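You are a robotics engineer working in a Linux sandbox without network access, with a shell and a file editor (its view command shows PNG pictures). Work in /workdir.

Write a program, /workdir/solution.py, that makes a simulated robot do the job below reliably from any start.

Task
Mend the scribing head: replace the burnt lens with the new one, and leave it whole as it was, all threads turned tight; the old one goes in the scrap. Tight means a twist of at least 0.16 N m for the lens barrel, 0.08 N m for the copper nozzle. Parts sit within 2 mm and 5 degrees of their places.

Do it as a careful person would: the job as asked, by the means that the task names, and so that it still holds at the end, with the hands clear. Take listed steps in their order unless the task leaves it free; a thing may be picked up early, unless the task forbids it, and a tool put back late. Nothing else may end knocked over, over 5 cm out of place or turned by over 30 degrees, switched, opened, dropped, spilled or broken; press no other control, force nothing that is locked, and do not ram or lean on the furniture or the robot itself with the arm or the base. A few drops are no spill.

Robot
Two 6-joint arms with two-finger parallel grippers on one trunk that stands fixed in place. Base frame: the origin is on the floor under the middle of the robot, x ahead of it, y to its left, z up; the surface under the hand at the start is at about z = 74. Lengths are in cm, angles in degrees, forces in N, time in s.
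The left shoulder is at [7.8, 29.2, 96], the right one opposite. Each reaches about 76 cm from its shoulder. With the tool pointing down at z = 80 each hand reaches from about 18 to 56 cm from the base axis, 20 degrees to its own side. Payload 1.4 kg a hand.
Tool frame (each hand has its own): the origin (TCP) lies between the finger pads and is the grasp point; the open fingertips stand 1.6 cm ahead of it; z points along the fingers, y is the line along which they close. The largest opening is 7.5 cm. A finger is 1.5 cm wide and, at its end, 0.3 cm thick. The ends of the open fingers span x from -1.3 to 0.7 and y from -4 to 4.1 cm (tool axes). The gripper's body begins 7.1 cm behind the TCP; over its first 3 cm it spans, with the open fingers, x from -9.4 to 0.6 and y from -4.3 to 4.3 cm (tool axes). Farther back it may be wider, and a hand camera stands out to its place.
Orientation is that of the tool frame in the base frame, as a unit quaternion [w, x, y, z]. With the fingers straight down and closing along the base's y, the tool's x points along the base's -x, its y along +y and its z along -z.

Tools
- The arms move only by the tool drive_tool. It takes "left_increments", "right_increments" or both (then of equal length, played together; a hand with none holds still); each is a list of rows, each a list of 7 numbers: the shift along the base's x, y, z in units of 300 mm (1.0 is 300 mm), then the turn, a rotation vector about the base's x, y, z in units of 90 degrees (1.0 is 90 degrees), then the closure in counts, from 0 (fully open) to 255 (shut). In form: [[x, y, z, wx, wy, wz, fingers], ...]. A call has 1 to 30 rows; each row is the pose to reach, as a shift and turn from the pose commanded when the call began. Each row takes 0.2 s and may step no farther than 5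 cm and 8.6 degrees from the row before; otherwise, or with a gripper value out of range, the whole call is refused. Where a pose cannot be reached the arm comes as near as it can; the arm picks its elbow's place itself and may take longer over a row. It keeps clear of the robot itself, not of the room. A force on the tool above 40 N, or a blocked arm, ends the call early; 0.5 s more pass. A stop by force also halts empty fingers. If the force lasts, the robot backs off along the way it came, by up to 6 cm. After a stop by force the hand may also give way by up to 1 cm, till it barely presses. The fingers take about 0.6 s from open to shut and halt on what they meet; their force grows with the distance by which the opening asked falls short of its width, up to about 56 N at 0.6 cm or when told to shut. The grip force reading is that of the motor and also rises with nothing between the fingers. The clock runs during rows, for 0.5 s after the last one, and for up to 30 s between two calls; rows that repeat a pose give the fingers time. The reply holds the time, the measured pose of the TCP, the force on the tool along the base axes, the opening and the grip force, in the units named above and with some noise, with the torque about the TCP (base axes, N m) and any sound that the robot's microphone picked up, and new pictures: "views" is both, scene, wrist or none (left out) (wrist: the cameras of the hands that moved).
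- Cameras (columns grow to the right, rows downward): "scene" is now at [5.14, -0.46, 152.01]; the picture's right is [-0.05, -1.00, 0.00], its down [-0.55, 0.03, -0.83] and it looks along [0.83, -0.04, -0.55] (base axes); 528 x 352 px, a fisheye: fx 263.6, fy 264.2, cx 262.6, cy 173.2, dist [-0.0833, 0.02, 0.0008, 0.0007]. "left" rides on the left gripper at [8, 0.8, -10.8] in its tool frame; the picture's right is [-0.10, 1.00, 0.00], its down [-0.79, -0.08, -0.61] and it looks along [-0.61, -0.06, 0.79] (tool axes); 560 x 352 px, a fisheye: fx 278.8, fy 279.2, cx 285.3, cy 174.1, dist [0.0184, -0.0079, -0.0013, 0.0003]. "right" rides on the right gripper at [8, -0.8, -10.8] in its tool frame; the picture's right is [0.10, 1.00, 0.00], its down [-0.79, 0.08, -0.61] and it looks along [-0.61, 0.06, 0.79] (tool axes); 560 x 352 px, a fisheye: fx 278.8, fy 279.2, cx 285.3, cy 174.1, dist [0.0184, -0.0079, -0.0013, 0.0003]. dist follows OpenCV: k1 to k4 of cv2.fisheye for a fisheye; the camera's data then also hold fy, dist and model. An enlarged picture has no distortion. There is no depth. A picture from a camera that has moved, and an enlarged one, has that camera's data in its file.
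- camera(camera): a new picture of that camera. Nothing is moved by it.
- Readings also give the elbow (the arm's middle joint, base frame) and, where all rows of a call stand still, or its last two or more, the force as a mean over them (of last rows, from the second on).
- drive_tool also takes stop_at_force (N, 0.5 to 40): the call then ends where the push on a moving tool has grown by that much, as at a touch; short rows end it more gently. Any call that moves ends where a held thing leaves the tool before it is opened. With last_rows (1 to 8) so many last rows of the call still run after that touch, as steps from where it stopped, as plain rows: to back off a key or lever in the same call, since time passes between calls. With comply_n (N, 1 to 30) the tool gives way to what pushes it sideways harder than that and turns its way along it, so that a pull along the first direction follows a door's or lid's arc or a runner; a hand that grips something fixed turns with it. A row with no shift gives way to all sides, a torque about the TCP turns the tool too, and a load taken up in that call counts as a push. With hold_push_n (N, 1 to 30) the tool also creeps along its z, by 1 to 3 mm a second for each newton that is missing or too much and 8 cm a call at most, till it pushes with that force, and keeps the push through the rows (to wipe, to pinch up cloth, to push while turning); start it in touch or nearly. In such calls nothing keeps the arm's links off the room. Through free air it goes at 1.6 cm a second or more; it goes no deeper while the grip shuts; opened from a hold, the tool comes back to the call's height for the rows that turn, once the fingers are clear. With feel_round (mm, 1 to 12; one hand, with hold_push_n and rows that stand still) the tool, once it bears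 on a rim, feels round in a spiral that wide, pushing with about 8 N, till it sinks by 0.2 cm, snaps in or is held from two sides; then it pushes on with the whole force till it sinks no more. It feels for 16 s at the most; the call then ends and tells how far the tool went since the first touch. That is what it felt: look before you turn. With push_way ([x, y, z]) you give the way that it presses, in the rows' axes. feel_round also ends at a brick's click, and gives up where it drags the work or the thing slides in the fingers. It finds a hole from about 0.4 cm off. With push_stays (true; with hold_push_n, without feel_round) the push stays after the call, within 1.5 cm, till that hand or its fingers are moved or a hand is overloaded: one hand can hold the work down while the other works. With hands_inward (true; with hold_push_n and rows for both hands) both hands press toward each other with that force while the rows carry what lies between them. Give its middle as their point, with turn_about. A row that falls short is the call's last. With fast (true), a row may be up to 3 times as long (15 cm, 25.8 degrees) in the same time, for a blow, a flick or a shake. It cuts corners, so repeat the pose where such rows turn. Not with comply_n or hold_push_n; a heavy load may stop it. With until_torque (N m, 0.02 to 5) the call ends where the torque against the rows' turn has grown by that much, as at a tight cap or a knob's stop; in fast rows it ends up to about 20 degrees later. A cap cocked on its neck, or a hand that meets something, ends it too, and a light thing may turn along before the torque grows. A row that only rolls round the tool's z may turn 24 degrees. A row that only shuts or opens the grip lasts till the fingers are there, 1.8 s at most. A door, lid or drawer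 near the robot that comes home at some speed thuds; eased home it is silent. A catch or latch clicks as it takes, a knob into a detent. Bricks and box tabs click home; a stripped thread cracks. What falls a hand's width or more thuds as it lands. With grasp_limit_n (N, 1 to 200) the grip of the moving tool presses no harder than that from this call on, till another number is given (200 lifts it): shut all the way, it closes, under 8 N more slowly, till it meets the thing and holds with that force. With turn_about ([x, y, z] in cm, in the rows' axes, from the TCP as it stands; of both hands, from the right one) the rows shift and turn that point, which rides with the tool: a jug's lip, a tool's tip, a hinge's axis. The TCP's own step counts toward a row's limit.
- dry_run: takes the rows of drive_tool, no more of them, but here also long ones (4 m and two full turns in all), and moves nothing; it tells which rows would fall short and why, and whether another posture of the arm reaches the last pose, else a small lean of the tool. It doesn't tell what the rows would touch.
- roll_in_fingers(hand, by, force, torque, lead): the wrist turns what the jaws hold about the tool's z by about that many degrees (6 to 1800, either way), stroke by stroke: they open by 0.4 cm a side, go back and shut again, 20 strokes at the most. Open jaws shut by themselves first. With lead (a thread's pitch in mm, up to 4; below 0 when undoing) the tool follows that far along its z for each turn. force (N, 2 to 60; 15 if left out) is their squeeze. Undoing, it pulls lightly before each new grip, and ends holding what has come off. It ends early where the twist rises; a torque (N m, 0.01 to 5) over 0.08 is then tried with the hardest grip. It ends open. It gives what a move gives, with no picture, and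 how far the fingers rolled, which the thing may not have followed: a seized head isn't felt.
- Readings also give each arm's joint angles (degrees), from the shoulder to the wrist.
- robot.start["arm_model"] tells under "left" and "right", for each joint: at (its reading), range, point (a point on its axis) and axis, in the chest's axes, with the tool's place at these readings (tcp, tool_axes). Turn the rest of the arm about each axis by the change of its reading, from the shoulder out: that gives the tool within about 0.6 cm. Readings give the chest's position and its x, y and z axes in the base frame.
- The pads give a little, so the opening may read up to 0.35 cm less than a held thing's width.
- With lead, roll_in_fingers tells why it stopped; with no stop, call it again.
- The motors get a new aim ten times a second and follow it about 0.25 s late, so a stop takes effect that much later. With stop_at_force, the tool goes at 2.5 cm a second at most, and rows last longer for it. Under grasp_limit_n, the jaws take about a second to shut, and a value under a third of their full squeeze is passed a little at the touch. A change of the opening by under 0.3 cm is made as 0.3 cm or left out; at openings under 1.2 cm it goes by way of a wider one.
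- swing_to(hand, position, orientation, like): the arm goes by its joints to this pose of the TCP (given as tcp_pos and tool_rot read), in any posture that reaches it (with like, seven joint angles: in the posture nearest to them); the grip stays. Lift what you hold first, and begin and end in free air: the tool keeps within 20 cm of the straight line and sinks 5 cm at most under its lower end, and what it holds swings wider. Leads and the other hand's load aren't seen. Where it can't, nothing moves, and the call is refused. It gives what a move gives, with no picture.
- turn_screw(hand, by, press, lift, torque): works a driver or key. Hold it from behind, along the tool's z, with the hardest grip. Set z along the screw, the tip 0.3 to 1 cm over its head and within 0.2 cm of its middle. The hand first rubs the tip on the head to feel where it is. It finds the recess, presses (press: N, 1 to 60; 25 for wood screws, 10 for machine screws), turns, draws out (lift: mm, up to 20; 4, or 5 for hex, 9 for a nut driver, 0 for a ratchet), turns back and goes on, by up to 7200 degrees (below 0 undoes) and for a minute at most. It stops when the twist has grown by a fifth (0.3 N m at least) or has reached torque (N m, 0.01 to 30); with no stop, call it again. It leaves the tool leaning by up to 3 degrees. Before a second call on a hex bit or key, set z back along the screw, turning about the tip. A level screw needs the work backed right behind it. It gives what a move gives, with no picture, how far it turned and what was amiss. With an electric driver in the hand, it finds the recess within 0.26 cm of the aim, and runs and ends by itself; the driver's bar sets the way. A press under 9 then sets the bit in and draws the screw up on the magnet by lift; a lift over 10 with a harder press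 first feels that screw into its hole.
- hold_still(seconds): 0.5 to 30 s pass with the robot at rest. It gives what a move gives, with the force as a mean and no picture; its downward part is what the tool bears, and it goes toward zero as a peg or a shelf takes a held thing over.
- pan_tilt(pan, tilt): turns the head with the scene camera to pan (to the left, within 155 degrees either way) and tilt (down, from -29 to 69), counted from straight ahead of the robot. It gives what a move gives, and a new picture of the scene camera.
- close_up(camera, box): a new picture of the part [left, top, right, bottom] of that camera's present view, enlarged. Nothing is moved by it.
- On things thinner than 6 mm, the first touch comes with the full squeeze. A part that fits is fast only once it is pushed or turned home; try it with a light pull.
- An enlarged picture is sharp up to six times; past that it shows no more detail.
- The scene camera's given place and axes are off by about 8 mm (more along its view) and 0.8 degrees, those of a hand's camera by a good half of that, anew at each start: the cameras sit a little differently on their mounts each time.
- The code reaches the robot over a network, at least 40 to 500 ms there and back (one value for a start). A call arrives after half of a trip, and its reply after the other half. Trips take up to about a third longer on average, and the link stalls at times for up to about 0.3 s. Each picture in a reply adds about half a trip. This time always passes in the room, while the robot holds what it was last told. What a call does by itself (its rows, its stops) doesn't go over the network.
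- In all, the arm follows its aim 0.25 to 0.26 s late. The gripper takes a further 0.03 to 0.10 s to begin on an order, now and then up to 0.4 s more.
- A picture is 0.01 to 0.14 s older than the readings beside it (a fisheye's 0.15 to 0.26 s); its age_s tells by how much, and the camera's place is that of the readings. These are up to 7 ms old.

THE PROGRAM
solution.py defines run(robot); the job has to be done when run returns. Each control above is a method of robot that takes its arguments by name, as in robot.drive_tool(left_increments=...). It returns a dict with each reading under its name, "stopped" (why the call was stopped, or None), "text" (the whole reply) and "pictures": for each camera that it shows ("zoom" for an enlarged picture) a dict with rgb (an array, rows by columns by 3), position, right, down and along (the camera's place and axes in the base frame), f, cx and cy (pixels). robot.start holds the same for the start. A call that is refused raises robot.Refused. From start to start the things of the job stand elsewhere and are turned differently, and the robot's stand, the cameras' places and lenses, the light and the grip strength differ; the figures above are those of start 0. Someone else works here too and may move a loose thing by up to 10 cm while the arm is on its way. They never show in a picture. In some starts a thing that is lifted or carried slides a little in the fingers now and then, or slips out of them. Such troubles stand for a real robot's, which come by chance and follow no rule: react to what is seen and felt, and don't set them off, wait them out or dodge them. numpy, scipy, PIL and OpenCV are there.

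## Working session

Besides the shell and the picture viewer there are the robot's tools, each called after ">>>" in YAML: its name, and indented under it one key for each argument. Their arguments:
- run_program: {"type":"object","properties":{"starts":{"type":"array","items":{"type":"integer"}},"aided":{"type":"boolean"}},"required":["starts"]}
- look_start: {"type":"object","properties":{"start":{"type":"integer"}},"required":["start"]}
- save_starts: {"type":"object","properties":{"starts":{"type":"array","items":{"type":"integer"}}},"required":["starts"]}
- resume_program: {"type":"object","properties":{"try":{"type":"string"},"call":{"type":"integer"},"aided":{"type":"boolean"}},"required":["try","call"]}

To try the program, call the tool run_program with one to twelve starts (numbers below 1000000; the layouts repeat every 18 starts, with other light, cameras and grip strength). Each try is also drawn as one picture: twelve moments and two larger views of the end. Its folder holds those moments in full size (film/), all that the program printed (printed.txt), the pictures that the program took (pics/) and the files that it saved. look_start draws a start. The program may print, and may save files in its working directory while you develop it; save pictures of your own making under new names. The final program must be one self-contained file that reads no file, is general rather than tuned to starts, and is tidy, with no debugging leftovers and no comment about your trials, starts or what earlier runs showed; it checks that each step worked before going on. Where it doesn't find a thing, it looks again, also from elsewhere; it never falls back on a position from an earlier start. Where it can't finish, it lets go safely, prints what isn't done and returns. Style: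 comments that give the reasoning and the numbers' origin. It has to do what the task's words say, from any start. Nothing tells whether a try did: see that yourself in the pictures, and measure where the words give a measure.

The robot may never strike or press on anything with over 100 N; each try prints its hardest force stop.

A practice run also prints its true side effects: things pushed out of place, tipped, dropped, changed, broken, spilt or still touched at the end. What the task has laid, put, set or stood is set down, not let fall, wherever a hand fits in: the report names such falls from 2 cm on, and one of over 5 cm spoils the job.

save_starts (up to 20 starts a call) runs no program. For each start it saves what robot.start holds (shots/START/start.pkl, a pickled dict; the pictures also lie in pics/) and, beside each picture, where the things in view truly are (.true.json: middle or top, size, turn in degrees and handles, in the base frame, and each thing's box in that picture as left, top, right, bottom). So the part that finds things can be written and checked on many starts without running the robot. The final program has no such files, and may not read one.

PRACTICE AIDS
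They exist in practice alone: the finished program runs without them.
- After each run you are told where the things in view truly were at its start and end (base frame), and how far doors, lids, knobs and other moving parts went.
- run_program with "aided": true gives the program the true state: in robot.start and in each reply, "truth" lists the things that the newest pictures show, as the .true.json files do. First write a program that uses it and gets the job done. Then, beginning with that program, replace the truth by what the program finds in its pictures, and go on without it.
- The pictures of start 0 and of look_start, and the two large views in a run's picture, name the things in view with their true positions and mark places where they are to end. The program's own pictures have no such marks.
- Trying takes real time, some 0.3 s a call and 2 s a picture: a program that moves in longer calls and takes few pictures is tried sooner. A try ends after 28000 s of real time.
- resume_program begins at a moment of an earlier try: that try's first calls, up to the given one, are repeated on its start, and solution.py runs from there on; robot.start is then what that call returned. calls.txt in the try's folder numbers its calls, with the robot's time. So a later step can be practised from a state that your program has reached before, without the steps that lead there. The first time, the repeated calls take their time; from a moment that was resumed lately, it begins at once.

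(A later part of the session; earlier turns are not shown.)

```bash
cd /workdir; cat src/d_arm.py src/e_bench.py src/f_plan.py
```

```text
# ---------------------------------------------------------------- the arms

JOINTS = [0, 1, 3, 4, 5, 6]     # of the seven angles in the readings, the third never moves
OPEN, TIP = 7.5, 1.6            # widest opening, and the fingertips ahead of the TCP


# A finger's silhouette in its camera: up the pad's far edge, over the tip and down the finger's back.
# Tool frame, with y counted from the pad's face; triangulated from pictures at several openings.
FINGER = np.array([(-5.03, 0.23, -3.41), (-1.81, -0.01, 0.12), (-0.49, -0.02, 1.56), (0.5, -0.02, 1.6),
                   (0.55, 0.26, 1.7), (0.66, 0.73, -1.2), (0.77, 2.23, -4.97)])


def finger_solids(opening):
    """The two fingers, and the slide that they run on, in the tool frame."""
    tip = np.vstack([FINGER[1:6], [(-2.9, 0.05, -1.2), (0.66, 0, -1.2)]])
    root = np.array([*tip[-3:], (0.8, 2.9, -6.7), (0.8, 0.3, -6.7), (-7.5, 0.3, -6.7)])
    fingers = [(shape + [0, opening / 2, 0]) * [1, side, 1] for side in (1, -1) for shape in (tip, root)]
    return [*fingers, cuboid(pose([-4.3, 0, 0]), 5.1, 6.0, -9.0, -6.5)]


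def finger_outline(view, T, opening):
    edges = []
    for side in (1, -1):
        corners = (FINGER + [0, opening / 2, 0]) * [1, side, 1]
        outward = [(0, -side, 0)] * 3 + [(1, 0, 1)] + [(0, side, 0)] * 2
        for start, end, out, count in zip(corners, corners[1:], outward, (10, 8, 8, 5, 14, 16)):
            points = start + np.linspace(0.15, 0.85, count)[:, None] * (end - start)
            edges.append(edge("dark", points, unit(end - start), out))
    return unhidden(view, placed(T, edges), [])


class Arm:
    """One arm. Its readings are off by degrees, so it carries a model of that error, which every sight of
    the head improves. All poses that go in and out are true ones by that model."""

    # Doubt about each joint's reading: a fixed offset, a drift over 60 degrees of travel, and the sag
    # under the arm's weight (degrees per N m); then about the camera's turn on its mount.
    DOUBT = np.r_[0.7, 2.0, 2.5, 2.5, 2.0, 3.5, [0.4] * 6, 0.01, 0.15, 0.3, 1.0, 1.0, 0.01, [0.45] * 3]

    def __init__(self, robot, side):
        self.robot, self.side = robot, side
        start = robot.start
        model, chest = start["arm_model"][side], pose(start["chest position"], np.array(start["chest axes"]).T)
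        self.zero = np.array(model["at"])[JOINTS]
        self.limits = np.array(model["range"])[JOINTS]
        self.points = apply(chest, np.array(model["point"])[JOINTS])
        self.axes = unit(np.array(model["axis"])[JOINTS] @ chest[:3, :3].T)
        self.tool = chest @ pose(model["tcp"], Rotation.from_matrix(np.array(model["tool_axes"]).T).as_matrix())
        self.shoulder = self.points[0]
        self.errors = np.zeros(len(self.DOUBT))
        self.sightings = []
        self.take(start)
        self.command = self.read
        self.closure = 0
        self.load = None
        self.mount = inv(self.read) @ View(start["pictures"][side]).given    # the camera as the robot places it
        self.mount_error = np.zeros(3)

    # -- kinematics

    def chain(self, angles):
        """For rows of joint angles: the tool's poses, and each joint's point and axis."""
        angles = np.atleast_2d(angles)
        R, t = np.tile(np.eye(3), (len(angles), 1, 1)), np.zeros((len(angles), 3))
        points, axes = [], []
        for point, axis, angle in zip(self.points, self.axes, (angles - self.zero).T):
            points.append(R @ point + t)
            axes.append(R @ axis)
            R = R @ rot(angle[:, None] * axis)
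            t = points[-1] - R @ point
        T = np.tile(np.eye(4), (len(angles), 1, 1))
        T[:, :3, :3], T[:, :3, 3] = R, t
        return T @ self.tool, np.stack(points, 1), np.stack(axes, 1)

    def misreading(self, angles, errors):
        """True minus read joint angles."""
        T, points, axes = self.chain(angles)
        # Rough link masses (kg) suffice: the sag per N m is fitted.
        links = [(1.4, points[:, 1:3].mean(1)), (1.0, points[:, 2:4].mean(1)), (0.45, points[:, 3:5].mean(1)),
                 (0.4, points[:, 5]), (0.7, (T @ [-4, 0, -8, 1])[:, :3])]
        weight = np.stack([sum(mass * 0.098 * (np.cross(UP, centre - points[:, j]) * axes[:, j]).sum(1)
                               for mass, centre in links[max(0, j - 1):]) for j in range(6)], 1)
        usual = np.array([0, 30, 90, 60, 90, 0]), np.array([0, 8, 5, 0, 0, 0])     # a working posture, its torques
        return errors[:6] + errors[6:12] * (angles - usual[0]) / 60 + errors[12:18] * (weight - usual[1])

    def correction(self, angles, errors):
        """What takes a read pose to the true one."""
        angles = np.atleast_2d(angles)
        return self.chain(angles + self.misreading(angles, errors))[0] @ np.linalg.inv(self.chain(angles)[0])

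    def solve(self, poses):
        """The joint readings at which the tool truly has these poses, and their room to the joints' ends."""
        poses = np.array(poses).reshape(-1, 4, 4)
        way = poses[:, :3, 3] - 16 * poses[:, :3, 2] - 4 * poses[:, :3, 0] - self.shoulder      # to the wrist
        bearing = np.degrees(np.arctan2(way[:, 1], way[:, 0]))
        angles = np.tile([0.0, 30, 80, 60, 90, 0], (len(poses), 1))
        angles[:, 0] = bearing * self.axes[0, 2]
        angles[:, 5] = wrap(bearing - np.degrees(np.arctan2(-poses[:, 0, 1], poses[:, 1, 1])))
        for _ in range(14):
            T, points, axes = self.chain(angles)
            # A radian of turn counts as much as 20 cm of way.
            turn = np.radians(rotvec(poses[:, :3, :3] @ T[:, :3, :3].transpose(0, 2, 1)))
            miss = np.c_[poses[:, :3, 3] - T[:, :3, 3], 20 * turn]
            J = np.concatenate([np.cross(axes, T[:, None, :3, 3] - points), 20 * axes], 2)
            step = np.degrees(np.linalg.solve(J @ J.transpose(0, 2, 1) + 0.5 * np.eye(6), J @ miss[..., None])[..., 0])
            angles = angles + step * np.minimum(1, 25 / np.maximum(np.abs(step).max(1, keepdims=True), 1e-9))
        angles = angles - self.misreading(angles - self.misreading(angles, self.errors), self.errors)
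        # The elbow is kept 12 degrees short of straight, where the arm would lose a direction.
        ends = self.limits + np.outer([0, 0, 1, 0, 0, 0], [22, 0])
        room = np.minimum(angles - ends[:, 0], ends[:, 1] - angles).min(1)
        return angles, np.where(np.linalg.norm(miss, axis=1) < 0.02, room, -90)

    # -- readings

    def take(self, reply):
        side = self.side
        w, x, y, z = reply[side + "_tool_rot"]
        self.read = pose(reply[side + "_tcp_pos"], Rotation.from_quat([x, y, z, w]).as_matrix())
        self.angles = np.array(reply[side + "_joint angles"])[JOINTS]
        self.opening = reply[side + "_opening"]
        self.force = np.array(reply.get(side + "_mean force", reply[side + "_contact_force"]))
        self.moment = np.array(reply[side + "_moment"])
        self.reply = reply

    @property
    def T(self):
        return self.correction(self.angles, self.errors)[0] @ self.read

    @property
    def aim(self):
        """Where the hand is told to be."""
        return self.correction(self.angles, self.errors)[0] @ self.command

    @property
    def lag(self):
        return gap(self.read, self.command)

    def bearing(self, point):
        return float(np.degrees(np.arctan2(*(np.asarray(point)[:2] - self.shoulder[:2])[::-1])))

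    def distance(self, point):
        return norm(np.asarray(point)[:2] - self.shoulder[:2])

    # -- moving

    def send(self, rows, **options):
        """Command these poses, as the robot reads them. Returns why it stopped early, if it did."""
        for first in range(0, len(rows), 30):
            chunk = rows[first:first + 30]
            increments = [[*map(float, gap(T, self.command) / [30, 30, 30, 90, 90, 90]), self.closure] for T in chunk]
            self.take(self.robot.drive_tool(**{self.side + "_increments": increments}, views="none", **options))
            stopped = self.reply["stopped"]
            # After a stop the robot commands the place where the hand has got to.
            self.command = self.read if stopped else chunk[-1]
            if self.load and (self.opening < self.load.width - 0.8 or "left the tool" in (stopped or "")):
                raise Slipped(f"the {self.load.name} slipped out of the fingers")
            if stopped:
                return stopped
        return None

    def follow(self, poses, rest=1, **options):
        """Go through these poses and stay `rest` rows at the last."""
        angles, room = self.solve(poses)
        if room.min() < 0:
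            raise Trouble(f"a pose is out of the {self.side} arm's reach")
        poses = list(self.chain(angles)[0])
        limits = (14.0, 25.0) if options.get("fast") else (4.8, 8.5)
        rows = [T for A, B in zip([self.command] + poses, poses) for T in line(A, B, *limits)]
        return self.send(rows + rows[-1:] * rest, **options)

    def move(self, goal, step=1.0, **options):
        return self.follow(line(self.aim, goal, step), **options)

    def settle(self, goal, tolerance):
        """Move, and make up for what the hand falls short. The servos make up for about half by themselves."""
        for attempt in range(3):
            miss = gap(goal, self.T)
            if norm(miss[:3]) < tolerance:
                break
            self.move(nudge(self.aim, 0.6 * miss) if attempt else goal)

    def open_to(self, width):
        self.load = None
        closure = int(round(255 * (1 - width / OPEN)))
        if closure != self.closure:
            self.closure = closure
            self.send([self.command] * 3)

    def squeeze(self, force, width):
        """Shut the fingers. Whether they have met something this wide; the pads give up to 0.35 cm."""
        self.closure = 255
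        for _ in range(2):      # the gripper is sometimes late
            self.send([self.command] * 4, grasp_limit_n=force)
            if self.opening < width + 0.15:
                break
        return width - 0.45 < self.opening < width + 0.15

    # -- seeing

    def locate(self, view):
        """Put a view of this hand's camera where the camera truly is."""
        view.mount = pose(self.mount_error) @ inv(self.read) @ view.given
        view.T = self.T @ pose(R=rot(self.errors[18:])) @ view.mount
        view.covers = [apply(self.T, solid) for solid in finger_solids(self.opening)]
        return view

    def find_fingers(self):
        """The camera sits up to 1.3 cm from its given place. The fingers in its picture tell where."""
        def outline(view, T):
            return finger_outline(view, T, self.opening)

        view = self.look(apply(self.T, np.vstack([(FINGER[1:6] + [0, self.opening / 2, 0]) * [1, s, 1] for s in (1, -1)])), 35)
        depths = [pose(unit(self.T[:3, 3] - view.eye) * d) @ self.T for d in np.arange(-1.5, 1.6, 0.3)]
        fit = refine(view, outline, search(view, outline, depths, 1.2), [1, 1, 1, 0.3, 0.3, 0.3], 0.25, self.T)
        if fit.share > 0.6:
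            self.mount_error -= apply(inv(self.T), fit.T[:3, 3])
        return fit.share > 0.6

    def learn(self, view, fit, stand):
        """Take in a sight of the head, which stands level on the bench, and fit the error model anew. Sights
        with the same `stand` show it at the same place. Returns the head's pose."""
        _, points, axes = self.chain(self.angles)
        # Play in the joints, about 0.12 degrees each, is what the model can't follow.
        play = np.c_[np.radians(np.cross(axes[0], fit.T[:3, 3] - points[0])), axes[0]]
        doubt = fit.doubt + 0.12 ** 2 * play.T @ play + np.diag(np.square([0.01] * 3 + [0.1] * 3))
        self.sightings.append((self.angles, self.read, view.mount @ inv(view.T) @ fit.T,
                               np.linalg.cholesky(np.linalg.inv(doubt)).T, stand))
        angles, read, seen, weights, stands = map(np.array, zip(*self.sightings))

        def misses(errors, trust):
            heads = self.correction(angles, errors) @ read @ pose(R=rot(errors[18:])) @ seen
            result = np.zeros((len(heads), 6))
            for each in np.unique(stands):
                rows = np.flatnonzero(stands == each)
                level = standing(heads[rows[-1], :2, 3], yaw_of(heads[rows[-1]]))
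                miss = np.c_[heads[rows, :3, 3] - level[:3, 3], rotvec(heads[rows, :3, :3] @ level[:3, :3].T)]
                W = weights[rows] * trust[rows, None, None]
                miss, free = (W @ miss[..., None]).ravel(), W[:, :, [0, 1, 5]].reshape(-1, 3)
                result[rows] = (miss - free @ np.linalg.lstsq(free, miss, rcond=None)[0]).reshape(-1, 6)
            return result.ravel()

        trust = np.ones(len(angles))
        for _ in range(3):
            miss = misses(self.errors, trust)
            J = np.stack([(misses(self.errors + 0.01 * step, trust) - miss) / 0.01 for step in np.diag(self.DOUBT)], 1)
            step = np.linalg.solve(J.T @ J + np.eye(len(self.DOUBT)), -J.T @ miss - self.errors / self.DOUBT)
            self.errors = self.errors + step * self.DOUBT
            # A sight that disagrees with the rest, as of a head that was tipped or pushed, loses its say.
            trust = 1 / np.sqrt(1 + np.square((miss + J @ step).reshape(-1, 6) / trust[:, None]).sum(1) / 16)
        self.trust = trust
        before = view.T
        self.locate(view)
        return view.T @ inv(before) @ fit.T

    def look(self, points, border=8):
        """An enlarged picture that holds these points."""
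        wide = View(self.robot.start["pictures"][self.side])
        wide.T = self.T @ pose(self.mount_error) @ self.mount
        return self.locate(enlarge(self.robot, self.side, wide, points, border))

    def glance(self):
        return self.locate(View(self.robot.camera(camera=self.side)["pictures"][self.side]))


def enlarge(robot, camera, wide, points, border):
    uv = np.clip(wide.pix(points), 0, wide.size)
    # A box under a sixth of the picture's width shows no more detail.
    half = np.clip(np.ptp(uv, axis=0).max() / 2 + border, wide.size[0] / 12, wide.size[1] / 2)
    middle = np.clip((uv.min(0) + uv.max(0)) / 2, half, wide.size - half)
    box = [int(v) for v in (*(middle - half), *(middle + half))]
    return View(robot.close_up(camera=camera, box=box)["pictures"]["zoom"])


# ---------------------------------------------------------------- the bench

class Bench:
    """What the scene camera shows of the bench itself: where it is bare, and where the leaflet stands."""

    CELL, CORNER, SHAPE = 0.5, np.array([10.0, -65.0]), (160, 260)      # a map of all that the arms reach
    LEAFLET = np.array([14.5, 21.0, 28.7])      # a tilted A3 sheet: how far it leans back, half its width, its height

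    def __init__(self, view, head):
        self.shift = np.zeros(2)        # from the scene camera's idea of a place to the arm's
        cells = np.moveaxis(np.indices(self.SHAPE), 0, -1) * self.CELL + self.CORNER
        uv = view.pix(np.c_[cells.reshape(-1, 2), np.full(cells[..., 0].size, BENCH)]).reshape(cells.shape)
        top = cv2.remap(cv2.GaussianBlur(view.image, (0, 0), 0.6), np.float32(uv), None, cv2.INTER_LINEAR)
        around = np.abs(np.linalg.norm(cells - head.T[:2, 3], axis=-1) - 8) < 2
        top = top / np.median(top[around], axis=0)
        light = top.mean(-1)
        tint = np.ptp(cv2.GaussianBlur(top / light[..., None], (0, 0), 1.5), axis=-1)
        self.leaflet = self.find_leaflet(top[..., 0], (tint < 0.08) & (light > 0.65) & (light < 1.2), head)
        # Bare bench has the tint of the grey round the head and no edges. The floor is much alike, but it
        # is not joined to what lies beside or behind the head.
        even = (tint < 0.04) & (np.hypot(*np.gradient(light)) < 0.04) & (np.abs(light - 1) < 0.3)
        regions, _ = ndimage.label(ndimage.binary_opening(even, iterations=3))
        behind = (cells - head.T[:2, 3]) @ (head.T[:2, 3] if self.leaflet is None else self.leaflet[:2, 0]) > 0
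        bare = np.isin(regions, regions[around & behind]) & (regions > 0)
        self.room = ndimage.distance_transform_edt(bare) * self.CELL

    def at(self, image, xy):
        cells = (np.asarray(xy)[..., :2] - self.shift - self.CORNER) / self.CELL
        return ndimage.map_coordinates(np.float32(image), np.moveaxis(cells, -1, 0), order=1)

    def find_leaflet(self, light, grey, head):
        """Its foot is a long straight step from grey bench to cream paper, somewhere behind the head.
        The pose's x points behind it."""
        best, best_score = None, 0.15
        grid = np.moveaxis(np.mgrid[3:40:self.CELL, -55:55], 0, -1)
        for yaw in range(-76, 77, 2):
            turn = rot(UP * yaw)[:2, :2]
            points = head.T[:2, 3] + grid @ turn.T
            step = self.at(light, points + 0.5 * turn[:, 0]) - self.at(light, points - 0.5 * turn[:, 0])
            step = np.clip(step, 0, 0.6) * (0.3 + 0.7 * self.at(grey, points - 2 * turn[:, 0]))
            score = ndimage.uniform_filter1d(step, int(2 * self.LEAFLET[1]), axis=1, mode="constant")
            if score.max() > best_score:
                best, best_score = standing(points.reshape(-1, 2)[score.argmax()], yaw), score.max()
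        return best

    def in_leaflet(self, points):
        return apply(inv(self.leaflet), points - [*self.shift, 0])

    def printed(self, eye, point):
        """Whether what seems to be at this point is a drawing on the leaflet."""
        if self.leaflet is None:
            return False
        return bool((self.leaflet_gap(np.linspace(eye, point, 200)) < 0.01).any())

    def leaflet_gap(self, points):
        """About how far these points are from the leaflet and the space under it."""
        if self.leaflet is None:
            return np.full(len(points), np.inf)
        (x, y, z), (back, half, height) = self.in_leaflet(points).T, self.LEAFLET
        return np.max([(z * back - x * height) / np.hypot(back, height), np.abs(y) - half - 2, z - height], axis=0)


# ---------------------------------------------------------------- keeping clear

SHELF = np.array([17.3, 45.0, 86.3])    # the robot's own shelf as dry_run shows it: front, half width, top
HEADINGS = np.arange(-104, 105, 8)      # from the bearing of a place; the wrist rolls 118 degrees either way


def hand_cloud(opening, load=None):
    """Balls (x, y, z, radius) that fill the hand, the camera's line of sight and the load, in the tool frame."""
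    points = np.vstack([(2 * solid[:, None] + solid).reshape(-1, 3) / 3 for solid in finger_solids(opening)])
    points = points[np.unique(np.round(points / 1.5), axis=0, return_index=True)[1]]
    if load:
        points = np.vstack([points, *load.solids(load.hold)])
    camera = [(8.9, 0, -12, 2.2), (4.5, 0, -13, 2), (6, 0, -8, 0.5), (4, 0, -5, 0.5)]
    return np.vstack([np.c_[points, np.zeros(len(points))], camera, [(-4.3, 0, z, 4.5) for z in (-13, -18, -23)]])


class Planner:
    """Finds poses and ways for one hand that are within reach and clear of these things."""

    def __init__(self, arm, bench, things, opening, load=None):
        self.arm, self.bench, self.cloud = arm, bench, hand_cloud(opening, load)
        self.posts = [(*thing.T[:2, 3], radius, thing.T[2, 3] + top) for thing in things for radius, _, top in thing.posts()]
        self.posts.append((*arm.shoulder[:2], 7, 125))      # the arm's own root and upper arm

    def clearance(self, poses):
        poses = np.array(poses)
        points = (self.cloud[:, :3] @ poses[:, :3, :3].transpose(0, 2, 1) + poses[:, None, :3, 3]).reshape(-1, 3)
        x, y, z = points.T
        # The fingertips have to come close to the bench, so it counts as 1.5 cm farther off.
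        gaps = [z - BENCH + 1.5, self.bench.leaflet_gap(points), (np.c_[x, np.abs(y), z] - SHELF).max(1)]
        gaps += [np.maximum(np.hypot(x - px, y - py) - radius, z - top) for px, py, radius, top in self.posts]
        return (np.min(gaps, axis=0).reshape(len(poses), -1) - self.cloud[:, 3]).min(1)

    def costs(self, place, hold, back=0.0, rise=0.0):
        """For each heading, how awkward it is to have this hold on a part at `place`, to back off from
        there and to lift it. Returns the headings and their costs, infinite where it can't be done."""
        headings = self.arm.bearing(place[:3, 3]) + HEADINGS
        grips = [held_at(place, hold, heading) for heading in headings]
        poses = [*grips, *(backed(T, back) for T in grips), *(lifted(T, rise) for T in grips)]
        clearance = self.clearance(poses).reshape(3, -1).min(0)
        room = self.arm.solve(poses)[1].reshape(3, -1).min(0)
        costs = np.abs(HEADINGS) / 150 + 2 * np.maximum(0, 2 - clearance) + np.maximum(0, 15 - room) / 8
        return headings, np.where((clearance > 0.4) & (room > 3), costs, np.inf)

    def best(self, *arguments):
        headings, costs = self.costs(*arguments)
        return costs.min(), headings[costs.argmin()]

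    def swing(self, A, B, step):
        """A straight way on which the hand turns about the vertical in the sense that its wrist allows."""
        def heading(T):
            bearing = self.arm.bearing(T[:3, 3])
            return bearing + wrap(heading_of(T) - bearing)

        turn = heading(B) - heading(A)
        rest = gap(pose(B[:3, 3], rot(-UP * turn) @ B[:3, :3]), A)
        count = int(np.ceil(max(1, norm(rest[:3]) / step, (abs(turn) + norm(rest[3:])) / 8)))
        return [nudge(nudge(A, rest * share), np.r_[0, 0, 0, UP * turn * share]) for share in np.arange(1, count + 1) / count]

    def route(self, goal, step):
        """Poses from where the hand is to the goal: straight, or else the shortest of many ways by two corners."""
        start = self.arm.aim
        need = min(1.5, *self.clearance([start, goal])) - 0.15

        def passable(poses):
            return self.clearance(poses).min() > need and self.arm.solve(poses)[1].min() > 0.5

        straight = self.swing(start, goal, step)
        if passable(straight):
            return straight
        asides = [np.zeros(3)] + [radius * rot(UP * angle)[:, 0] for radius in (5, 11) for angle in range(0, 360, 45)]
        ways = []
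        for rise in (0, 2.5, 5, 8, 11, 15):
            corners = []
            for end in (start, goal):
                level = min(start[2, 3], goal[2, 3]) + rise
                options = [pose(aside) @ lifted(end, max(0, level - end[2, 3])) for aside in asides]
                legs = [nudge(end, gap(corner, end) * share) for corner in options for share in (0.25, 0.5, 0.75, 1)]
                good = (self.clearance(legs) > need) & (self.arm.solve(legs)[1] > 0.5)
                corners.append([corner for corner, free in zip(options, good.reshape(-1, 4).all(1)) if free])
            for A, B in itertools.product(*corners):
                places = np.array([start, A, B, goal])[:, :3, 3]
                ways.append((np.linalg.norm(np.diff(places, axis=0), axis=1).sum(), A, B))
        for _, A, B in sorted(ways, key=lambda way: way[0]):
            if passable(self.swing(A, B, 3)):
                # The hand trails its command by a row or so: a pause at the corners keeps it from cutting them.
                return [*line(start, A, step), A, *self.swing(A, B, step), B, *line(B, goal, step)]
        raise Trouble("no clear way for the hand")
```

```bash
cd /workdir; cat src/g_place.py src/h_hands.py
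```

```text
# ---------------------------------------------------------------- finding things and going to them

# How far a thing's pose may lie from what is expected (cm, then degrees).
STANDING = [2, 2, 0.25, 0.8, 0.8, 5]
FROM_AFAR = [2, 2, 0.05, 1, 1, 5]
FREE = [0.5, 0.5, 0.5, 3, 3, 1]
SEEN = 0.6      # the share of its outline that shows a thing: look-alikes and chance get to about 0.5


class Workplace:
    """The two arms, the things that stand on the bench, and the means to see and reach them."""

    def __init__(self, robot):
        self.robot = robot
        self.arms = [Arm(robot, side) for side in ("left", "right")]
        self.things = []
        self.head = self.tray = None
        self.bench = self.overview = None

    # -- moving

    @property
    def idle(self):
        return self.arms[self.arm is self.arms[0]]

    def use(self, arm):
        """Go on with this arm. Each has its own errors, and so its own idea of where things are."""
        if arm is not self.arm:
            self.stand_back()
            self.arm = arm
            self.calibrate(self.head)

    def planner(self, opening, but=(), load=None):
        things = [thing for thing in self.things if thing not in but and thing.T is not None]
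        return Planner(self.arm, self.bench, things, opening, load)

    def travel(self, goal):
        arm = self.arm
        stopped = arm.follow(self.planner(arm.opening, load=arm.load).route(goal, 2.0 if arm.load else 3.0))
        if stopped:
            raise Trouble(f"the hand was {stopped}")

    def stand_back(self):
        """Take the hand up and out to its side, where it hides nothing from the scene camera."""
        arm = self.arm
        out = np.copysign(20, arm.shoulder[1])
        goal = tool_pose([*(arm.shoulder + 24 * rot(UP * out)[:, 0])[:2], 101], out)
        if self.bench:
            self.travel(goal)
        else:
            arm.move(goal, 4)

    # -- looking

    def look(self, *things, margin=0.3):
        """An enlarged picture of these things from the hand."""
        if self.arm.load:
            self.arm.load.T = self.arm.T @ self.arm.load.hold
        points = np.vstack([solid for thing in things for solid in thing.solids(thing.T)])
        return self.arm.look(np.vstack([points + margin * step for step in (*np.eye(3), *-np.eye(3))]))

    def shaded(self, view, thing):
        """The view with all that stands before this thing as covers."""
        def distance(thing):
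            return norm(apply(thing.T, UP * thing.height) - view.eye)

        others = [other for other in (*self.things, self.arm.load) if other and other is not thing
                  and not isinstance(other, Tray) and other.T is not None and distance(other) < distance(thing)]
        solids = [solid for other in others for solid in other.solids(other.T)]
        view = copy.copy(view)
        view.covers = view.covers + [solid for solid in solids if apply(inv(view.T), solid)[:, 2].min() > 1]
        return view

    def fit(self, view, thing, reach, slack=STANDING, yaws=(0,)):
        """Fit a thing within `reach` of its pose, and keep the new pose if it is there."""
        view = self.shaded(view, thing)
        guess = thing.guess(view, thing.T, reach, yaws)
        prior = thing.T if slack is FREE else standing(guess[:2, 3], yaw_of(guess), thing.floor)
        fit = refine(view, thing.visible, guess, slack, 0.3, prior)
        if fit.share > SEEN:
            thing.T = fit.T
        return fit.share > SEEN

    def see(self, thing, reach):
        yaws = (0, -6, 6, -12, 12) if len(thing.yaws) > 1 else (0,)
        return self.fit(self.look(thing, margin=reach), thing, reach, yaws=yaws)

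    def scan(self, views, things, slack):
        """Seek these things all over these views; those that were not found."""
        missing = list(things)
        for view in views:
            for thing in list(missing):
                def plausible(point):
                    near = thing.T is None or norm((point - thing.T[:3, 3])[:2]) < 25
                    return near and not (self.bench and self.bench.printed(view.eye, point))

                fit = spot(view, thing, slack, plausible)
                if fit.share > thing.sure:
                    thing.T = fit.T
                    missing.remove(thing)
            if not missing:
                break
        return missing

    def scene_views(self):
        """Enlarged, overlapping pictures of the bench from the scene camera, the middle ones first."""
        for y in (-21, 21, -60, 60):
            view = enlarge(self.robot, "scene", self.overview, cuboid(standing((46, y)), 28, 32, 0, 0), 0)
            view.T = pose([*self.bench.shift, 0]) @ view.T if self.bench else view.T
            view.covers = [cuboid(pose([SHELF[0] - 6, 0, 0]), 5, SHELF[1], SHELF[2] - 1, SHELF[2] - 1)]
            yield view

    def hand_views(self, places):
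        """Wide pictures from the hand, of each place from up to three sides."""
        hold = holding(17, 5, 8)
        for place in places:
            headings, costs = self.planner(self.arm.opening).costs(place, hold)
            headings = headings[np.isfinite(costs)]
            for heading in np.unique(np.percentile(headings, [10, 50, 90], method="nearest")) if len(headings) else ():
                self.travel(held_at(place, hold, heading))
                yield self.arm.glance()

    def seek(self, thing):
        """A thing is not where it should be: look round, then with the scene camera, then from other sides."""
        if not self.scan([self.arm.glance()], [thing], STANDING):
            return
        if self.arm.load:
            if self.scan(self.scene_views(), [thing], FROM_AFAR):
                raise Trouble(f"the {thing.name} is not where it was")
            return
        self.stand_back()
        if not self.scan(self.scene_views(), [thing], FROM_AFAR):
            return
        places = [standing(each.T[:2, 3]) for each in (thing, *self.things) if each.T is not None]
        if self.scan(self.hand_views(places), [thing], STANDING):
            raise Trouble(f"the {thing.name} is nowhere to be seen")

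    def calibrate(self, head):
        """Look at the head from several sides, to learn by how much this arm's readings are off."""
        arm, before = self.arm, head.T
        arm.open_to(OPEN)
        first = stand = 100 * len(arm.sightings)
        wanted = [(15, 50), (15, 100), (15, 0), (0, 50)]      # lean, and place in the range of headings
        for _ in range(8):
            lean, place = wanted[0]
            for hold in (holding(17, lean, 7), holding(15, lean + 12, 9), holding(13, lean + 24, 11)):
                headings, costs = self.planner(OPEN).costs(head.T, hold)
                if (costs < 3).any():
                    break
            else:
                raise Trouble("the head is out of reach")
            headings = headings[costs < 3]
            self.travel(held_at(head.T, hold, np.percentile(headings, 10 + 0.8 * place, method="nearest")))
            if not arm.mount_error.any():
                arm.find_fingers()
            # At first the camera may point 6 degrees off and lie 2 cm beside its place.
            reach = 2.0 if len(wanted) < 4 else 4.5
            view = self.look(head, margin=reach / 2)
            guess = head.guess(view, head.T, reach, range(-8, 9, 4))
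            fit = refine(view, head.visible, guess, [2, 2, 2, 5, 5, 5], 0.4)
            if fit.share < 0.75:
                self.seek(head)
                stand += 1
                continue
            stand += int(len(wanted) < 3 and norm(fit.T[:2, 3] - head.T[:2, 3]) > 1)
            seen = arm.learn(view, fit, stand)
            head.T = standing(seen[:2, 3], yaw_of(seen))
            wanted.pop(0)
            if not wanted:
                break
        else:
            raise Trouble("the head can't be seen clearly from the hand")
        # The scene camera errs alike for all things, unless it was the head that has been moved.
        shift = (head.T - before)[:2, 3]
        if stand == first and norm(shift) < 4:
            self.bench.shift += shift
            for thing in self.things:
                if thing is not head and thing.T is not None:
                    thing.T = pose([*shift, 0]) @ thing.T


# ---------------------------------------------------------------- gripping and carrying

LEANS = {15: 0.0, 24: 0.6, 6: 0.8, 32: 1.5, -6: 2.0, 39: 2.5, 45: 3.0}     # and their cost; at 15 the TCP is under the wrist
LIFT = 1.5              # parts are carried this far above what they come off


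class Handler(Workplace):
    """Takes parts from place to place. A goal is the head, the tray, or an arm: that stands for bare
    bench where this arm can take the part up again."""

    @staticmethod
    def standoff(thing, height):
        """How far the hand backs off from a grip at this height to have its fingertips clear of the thing."""
        return thing.height - height + 3.2

    def reach_for(self, thing, height, width, choose):
        """Bring the open fingers round a thing at this height, with the lean and heading that `choose`
        gives for its place. It is looked at from above and again between the fingers: it may have been moved."""
        arm, back = self.arm, self.standoff(thing, height)
        arm.open_to(min(OPEN, width + 2.6))
        for _ in range(5):
            lean, heading = choose()
            hold, planned = holding(height, lean), thing.T
            self.travel(backed(held_at(planned, hold, heading), back))
            if not self.see(thing, 2.5):
                self.seek(thing)
            elif norm((thing.T - planned)[:3, 3]) < 2.5:
                grip, planned = held_at(thing.T, hold, heading), thing.T
                stopped = arm.follow(line(arm.aim, backed(grip, back)) + line(backed(grip, back), grip, 1.5))
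                if not stopped and self.see(thing, 0.8) and norm((thing.T - planned)[:3, 3]) < 0.8:
                    arm.settle(held_at(thing.T, hold, heading), 0.13)
                    return hold, heading
                arm.move(backed(arm.aim, back), 2)
        raise Trouble(f"the fingers can't be brought round the {thing.name}")

    def let_go(self, thing, height, width):
        self.arm.open_to(min(OPEN, width + 1.8))
        self.arm.move(backed(self.arm.aim, self.standoff(thing, height)), 2)

    def see_load(self, view):
        """Measure how the part lies in the fingers now, since it may have slid."""
        part = self.arm.load
        if not (self.fit(view, part, 0.4, FREE) or self.fit(view, part, 1.5, FREE)):
            return False
        part.hold = inv(self.arm.T) @ part.T
        return True

    # -- planning

    def places(self, part, goal):
        """Poses at which a part could be put, with their costs."""
        if goal is self.head:
            return [(0.0, goal.T @ spin(0, goal.seat(part)))]
        if goal is self.tray:
            # 2 cm off its middle, the opening fingers still clear its walls.
            return [(0.2 * norm(xy), goal.T @ pose([*xy, TRAY_FLOOR])) for xy in itertools.product((-2, 0, 2), repeat=2)]
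        # On bare bench, handy for the arms, and with room for the hand beside each other thing.
        xy = self.head.T[:2, 3] + np.mgrid[-28:29:2, -28:29:2].reshape(2, -1).T
        room = self.bench.at(self.bench.room, xy)
        costs = np.where(room > 3.2, 0.4 * np.maximum(0, 5.5 - room), np.inf)
        costs += 0.08 * np.linalg.norm(xy - self.head.T[:2, 3], axis=1)
        for arm in {self.arm, goal}:
            costs += 0.2 * np.maximum(0, np.abs(np.linalg.norm(xy - arm.shoulder[:2], axis=1) - 36) - 9)
        for thing in self.things:
            if thing is not part:
                apart = np.linalg.norm(xy - thing.T[:2, 3], axis=1)
                costs += np.where(apart > thing.posts()[0][0] + 4.5, 0.35 * np.maximum(0, 13 - apart), np.inf)
        return [(costs[i], standing(xy[i])) for i in np.argsort(costs)[:24:2] if np.isfinite(costs[i])]

    def rise(self, part, goal):
        """From how high a part is lowered to its place."""
        return LIFT + (part.depth if goal is self.head else TRAY_H - TRAY_FLOOR if goal is self.tray else 0.5)

    def best_place(self, part, hold, goal):
        """The cost, pose and heading of the best way to put a part down with this hold."""
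        planner, best = self.planner(part.width + 1.8, but=(part, goal)), (np.inf, None, None)
        for cost, place in sorted(self.places(part, goal), key=lambda each: each[0]):
            if cost < best[0]:
                more, heading = planner.best(place, hold, self.standoff(part, part.grip_height), self.rise(part, goal))
                best = (cost + more, place, heading) if cost + more < best[0] else best
        return best

    def owner(self, part):
        """The thing on the bench that a part belongs to, and the height of the part's underside on it."""
        return (self.head, self.head.seat(part)) if part in self.head.parts else (part, 0.0)

    def best_grip(self, part, goal):
        """The cost, lean and heading of the best grip on a part that also suits where it is to go."""
        owner, seat = self.owner(part)
        height = seat + part.grip_height
        planner, best = self.planner(part.width + 2.6, but=[owner]), (np.inf, None, None)
        for lean, cost in LEANS.items():
            more, heading = planner.best(owner.T, holding(height, lean), self.standoff(owner, height), self.rise(part, owner))
            # From a flatter hand the camera can't line a part up with its seat.
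            if cost + more < best[0] and (lean < 35 or goal is not self.head):
                cost += more + self.best_place(part, holding(part.grip_height, lean), goal)[0]
                best = (cost, lean, heading) if cost < best[0] else best
        return best

    # -- doing

    def pick(self, part, goal):
        """Take a part off the head or the bench."""
        arm, head = self.arm, self.head
        owner, seat = self.owner(part)

        def choose():
            cost, lean, heading = self.best_grip(part, goal)
            if np.isinf(cost):
                raise Trouble(f"the {part.name} is out of reach")
            return lean, heading

        self.reach_for(owner, seat + part.grip_height, part.width, choose)
        part.T = owner.T @ spin(0, seat)
        if not arm.squeeze(part.grip_force, part.width):
            raise Trouble(f"the fingers did not shut on the {part.name}")
        (head.parts if owner is head else self.things).remove(part)
        arm.load, part.hold = part, inv(arm.T) @ part.T
        start = arm.aim
        if owner is head:
            arm.move(lifted(start, 1.0), 0.4)
            if not self.came_alone(part):
                arm.move(start, 0.4)
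                arm.open_to(part.width + 1.8)
                head.parts.append(part)
                raise Stuck(f"the {part.name} did not come off by itself")
        arm.move(lifted(start, self.rise(part, owner)), 0.8)

    def came_alone(self, part):
        """With a part lifted a little off the head: whether it is whole, and the rest has stayed behind."""
        head = self.head
        view = self.look(head, part)
        self.see_load(view)
        if isinstance(part, Barrel):
            before = head.T
            risen = self.fit(view, head, 1.2, FREE) and head.T[2, 3] > BENCH + 0.6
            head.T = before
            return not risen
        below = Pile("ring below", head.parts[-1].shades[-1:]) if head.parts else None
        return part.walls(view, part.T).min() > 0.5 and not (below and below.genuine(view, part.T @ spin(0, -PITCH)))

    def set_down(self, part, goal):
        """Stand the held part in the tray or on the bench."""
        arm = self.arm
        for _ in range(4):
            _, place, heading = self.best_place(part, part.hold, goal)
            if place is None:
                raise Trouble(f"no place to set the {part.name} down")
            self.travel(held_at(lifted(place, self.rise(part, goal)), part.hold, heading))
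            if goal is not self.tray:
                break
            planned = goal.T
            if not self.see(goal, 2.5):
                self.seek(goal)
            elif norm((goal.T - planned)[:3, 3]) < 3:
                place = goal.T @ inv(planned) @ place
                break
        else:
            raise Trouble(f"the {goal.name} can't be seen from the hand")
        self.see_load(self.look(part, margin=1))
        # Down till it bears: the force reading's noise is 1.5 N.
        for height in (0.7, -0.25, -0.55, -0.85):
            arm.move(held_at(lifted(place, height), part.hold, heading), 1.0 if height > 0 else 0.3, rest=1 + (height < 0))
            if arm.force[2] > 4 and height < 0:
                break
        part.T, part.floor = place, BENCH + TRAY_FLOOR * (goal is self.tray)
        self.things.append(part)
        self.let_go(part, part.grip_height, part.width)
        if not self.see(part, 1.0):
            raise Trouble(f"the {part.name} does not stand where it was set down")

    def off_seat(self, part):
        """Look at a part over the head. Its shift from its seat and its tilt, or None if either is not seen."""
        view = self.look(self.head, part)
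        seen = self.see_load(view) if self.arm.load else self.fit(view, part, 0.6, FREE)
        self.things.append(part)
        seen = seen and (self.fit(view, self.head, 0.6) or self.fit(view, self.head, 2.5, yaws=range(-12, 13, 6)))
        self.things.pop()
        if not seen:
            return None
        T = inv(self.places(part, self.head)[0][1]) @ part.T
        return T[:3, 3], angle_between(T[:3, 2], UP)

    def put_on(self, part):
        """Put the held part on the head: line it up just above by sight, lower it, and see that it sits."""
        arm, head = self.arm, self.head

        def above(height):
            return held_at(lifted(self.places(part, head)[0][1], height), part.hold, heading)

        for _ in range(4):
            _, place, heading = self.best_place(part, part.hold, head)
            if place is None:
                raise Trouble("the head is out of reach")
            self.travel(above(self.rise(part, head)))
            if self.off_seat(part) is None:
                self.seek(head)
            elif norm((self.places(part, head)[0][1] - place)[:3, 3]) < 3:
                break
        else:
            raise Trouble(f"the {part.name} and the head can't be seen together")
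        for _ in range(4):
            arm.move(above(part.depth + 0.3), 0.6)
            for _ in range(4):
                off = self.off_seat(part)
                if off is None or norm(off[0][:2]) < 0.1:
                    break
                arm.move(nudge(arm.aim, 0.7 * gap(above(part.depth + 0.3), arm.T)))
            start, drop = arm.aim, arm.T[2, 3] - above(0)[2, 3]
            for height in np.arange(part.depth - 0.7, 0.5, -2.2):
                arm.move(lifted(start, height - drop), 0.5)
                if arm.lag[2] > 0.4:
                    break
            else:
                arm.move(lifted(start, -0.2 - drop), 0.2, rest=2)
                off = self.off_seat(part)
                if off and off[0][2] < 0.17 and norm(off[0][:2]) < 0.25:
                    break
            arm.move(start, 0.5)
        else:
            raise Trouble(f"the {part.name} won't go on to its seat")
        self.let_go(part, part.grip_height, part.width)
        off = self.off_seat(part)
        head.parts.append(part)
        if not (off and abs(off[0][2]) < 0.2 and norm(off[0][:2]) < 0.2 and off[1] < 4):
            raise Trouble(f"the {part.name} does not sit right")

    def carry(self, part, goal):
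        """With the arm at work if it can, else with the other; failing that, only as far as a handier place."""
        working = self.arm
        nearest = min(self.arms, key=lambda arm: arm.distance(goal.T[:3, 3])) if goal not in self.arms else goal
        options = []
        for (self.arm, change), (target, detour) in itertools.product(((working, 0), (self.idle, 4)), ((goal, 0), (nearest, 4))):
            if not options or change + detour < min(options)[0]:
                options.append((change + detour + self.best_grip(part, target)[0], len(options), self.arm, target))
        self.arm = working
        _, _, arm, goal = min(options)
        self.use(arm)
        self.pick(part, goal)
        if goal is self.head:
            self.put_on(part)
        else:
            self.set_down(part, goal)
```

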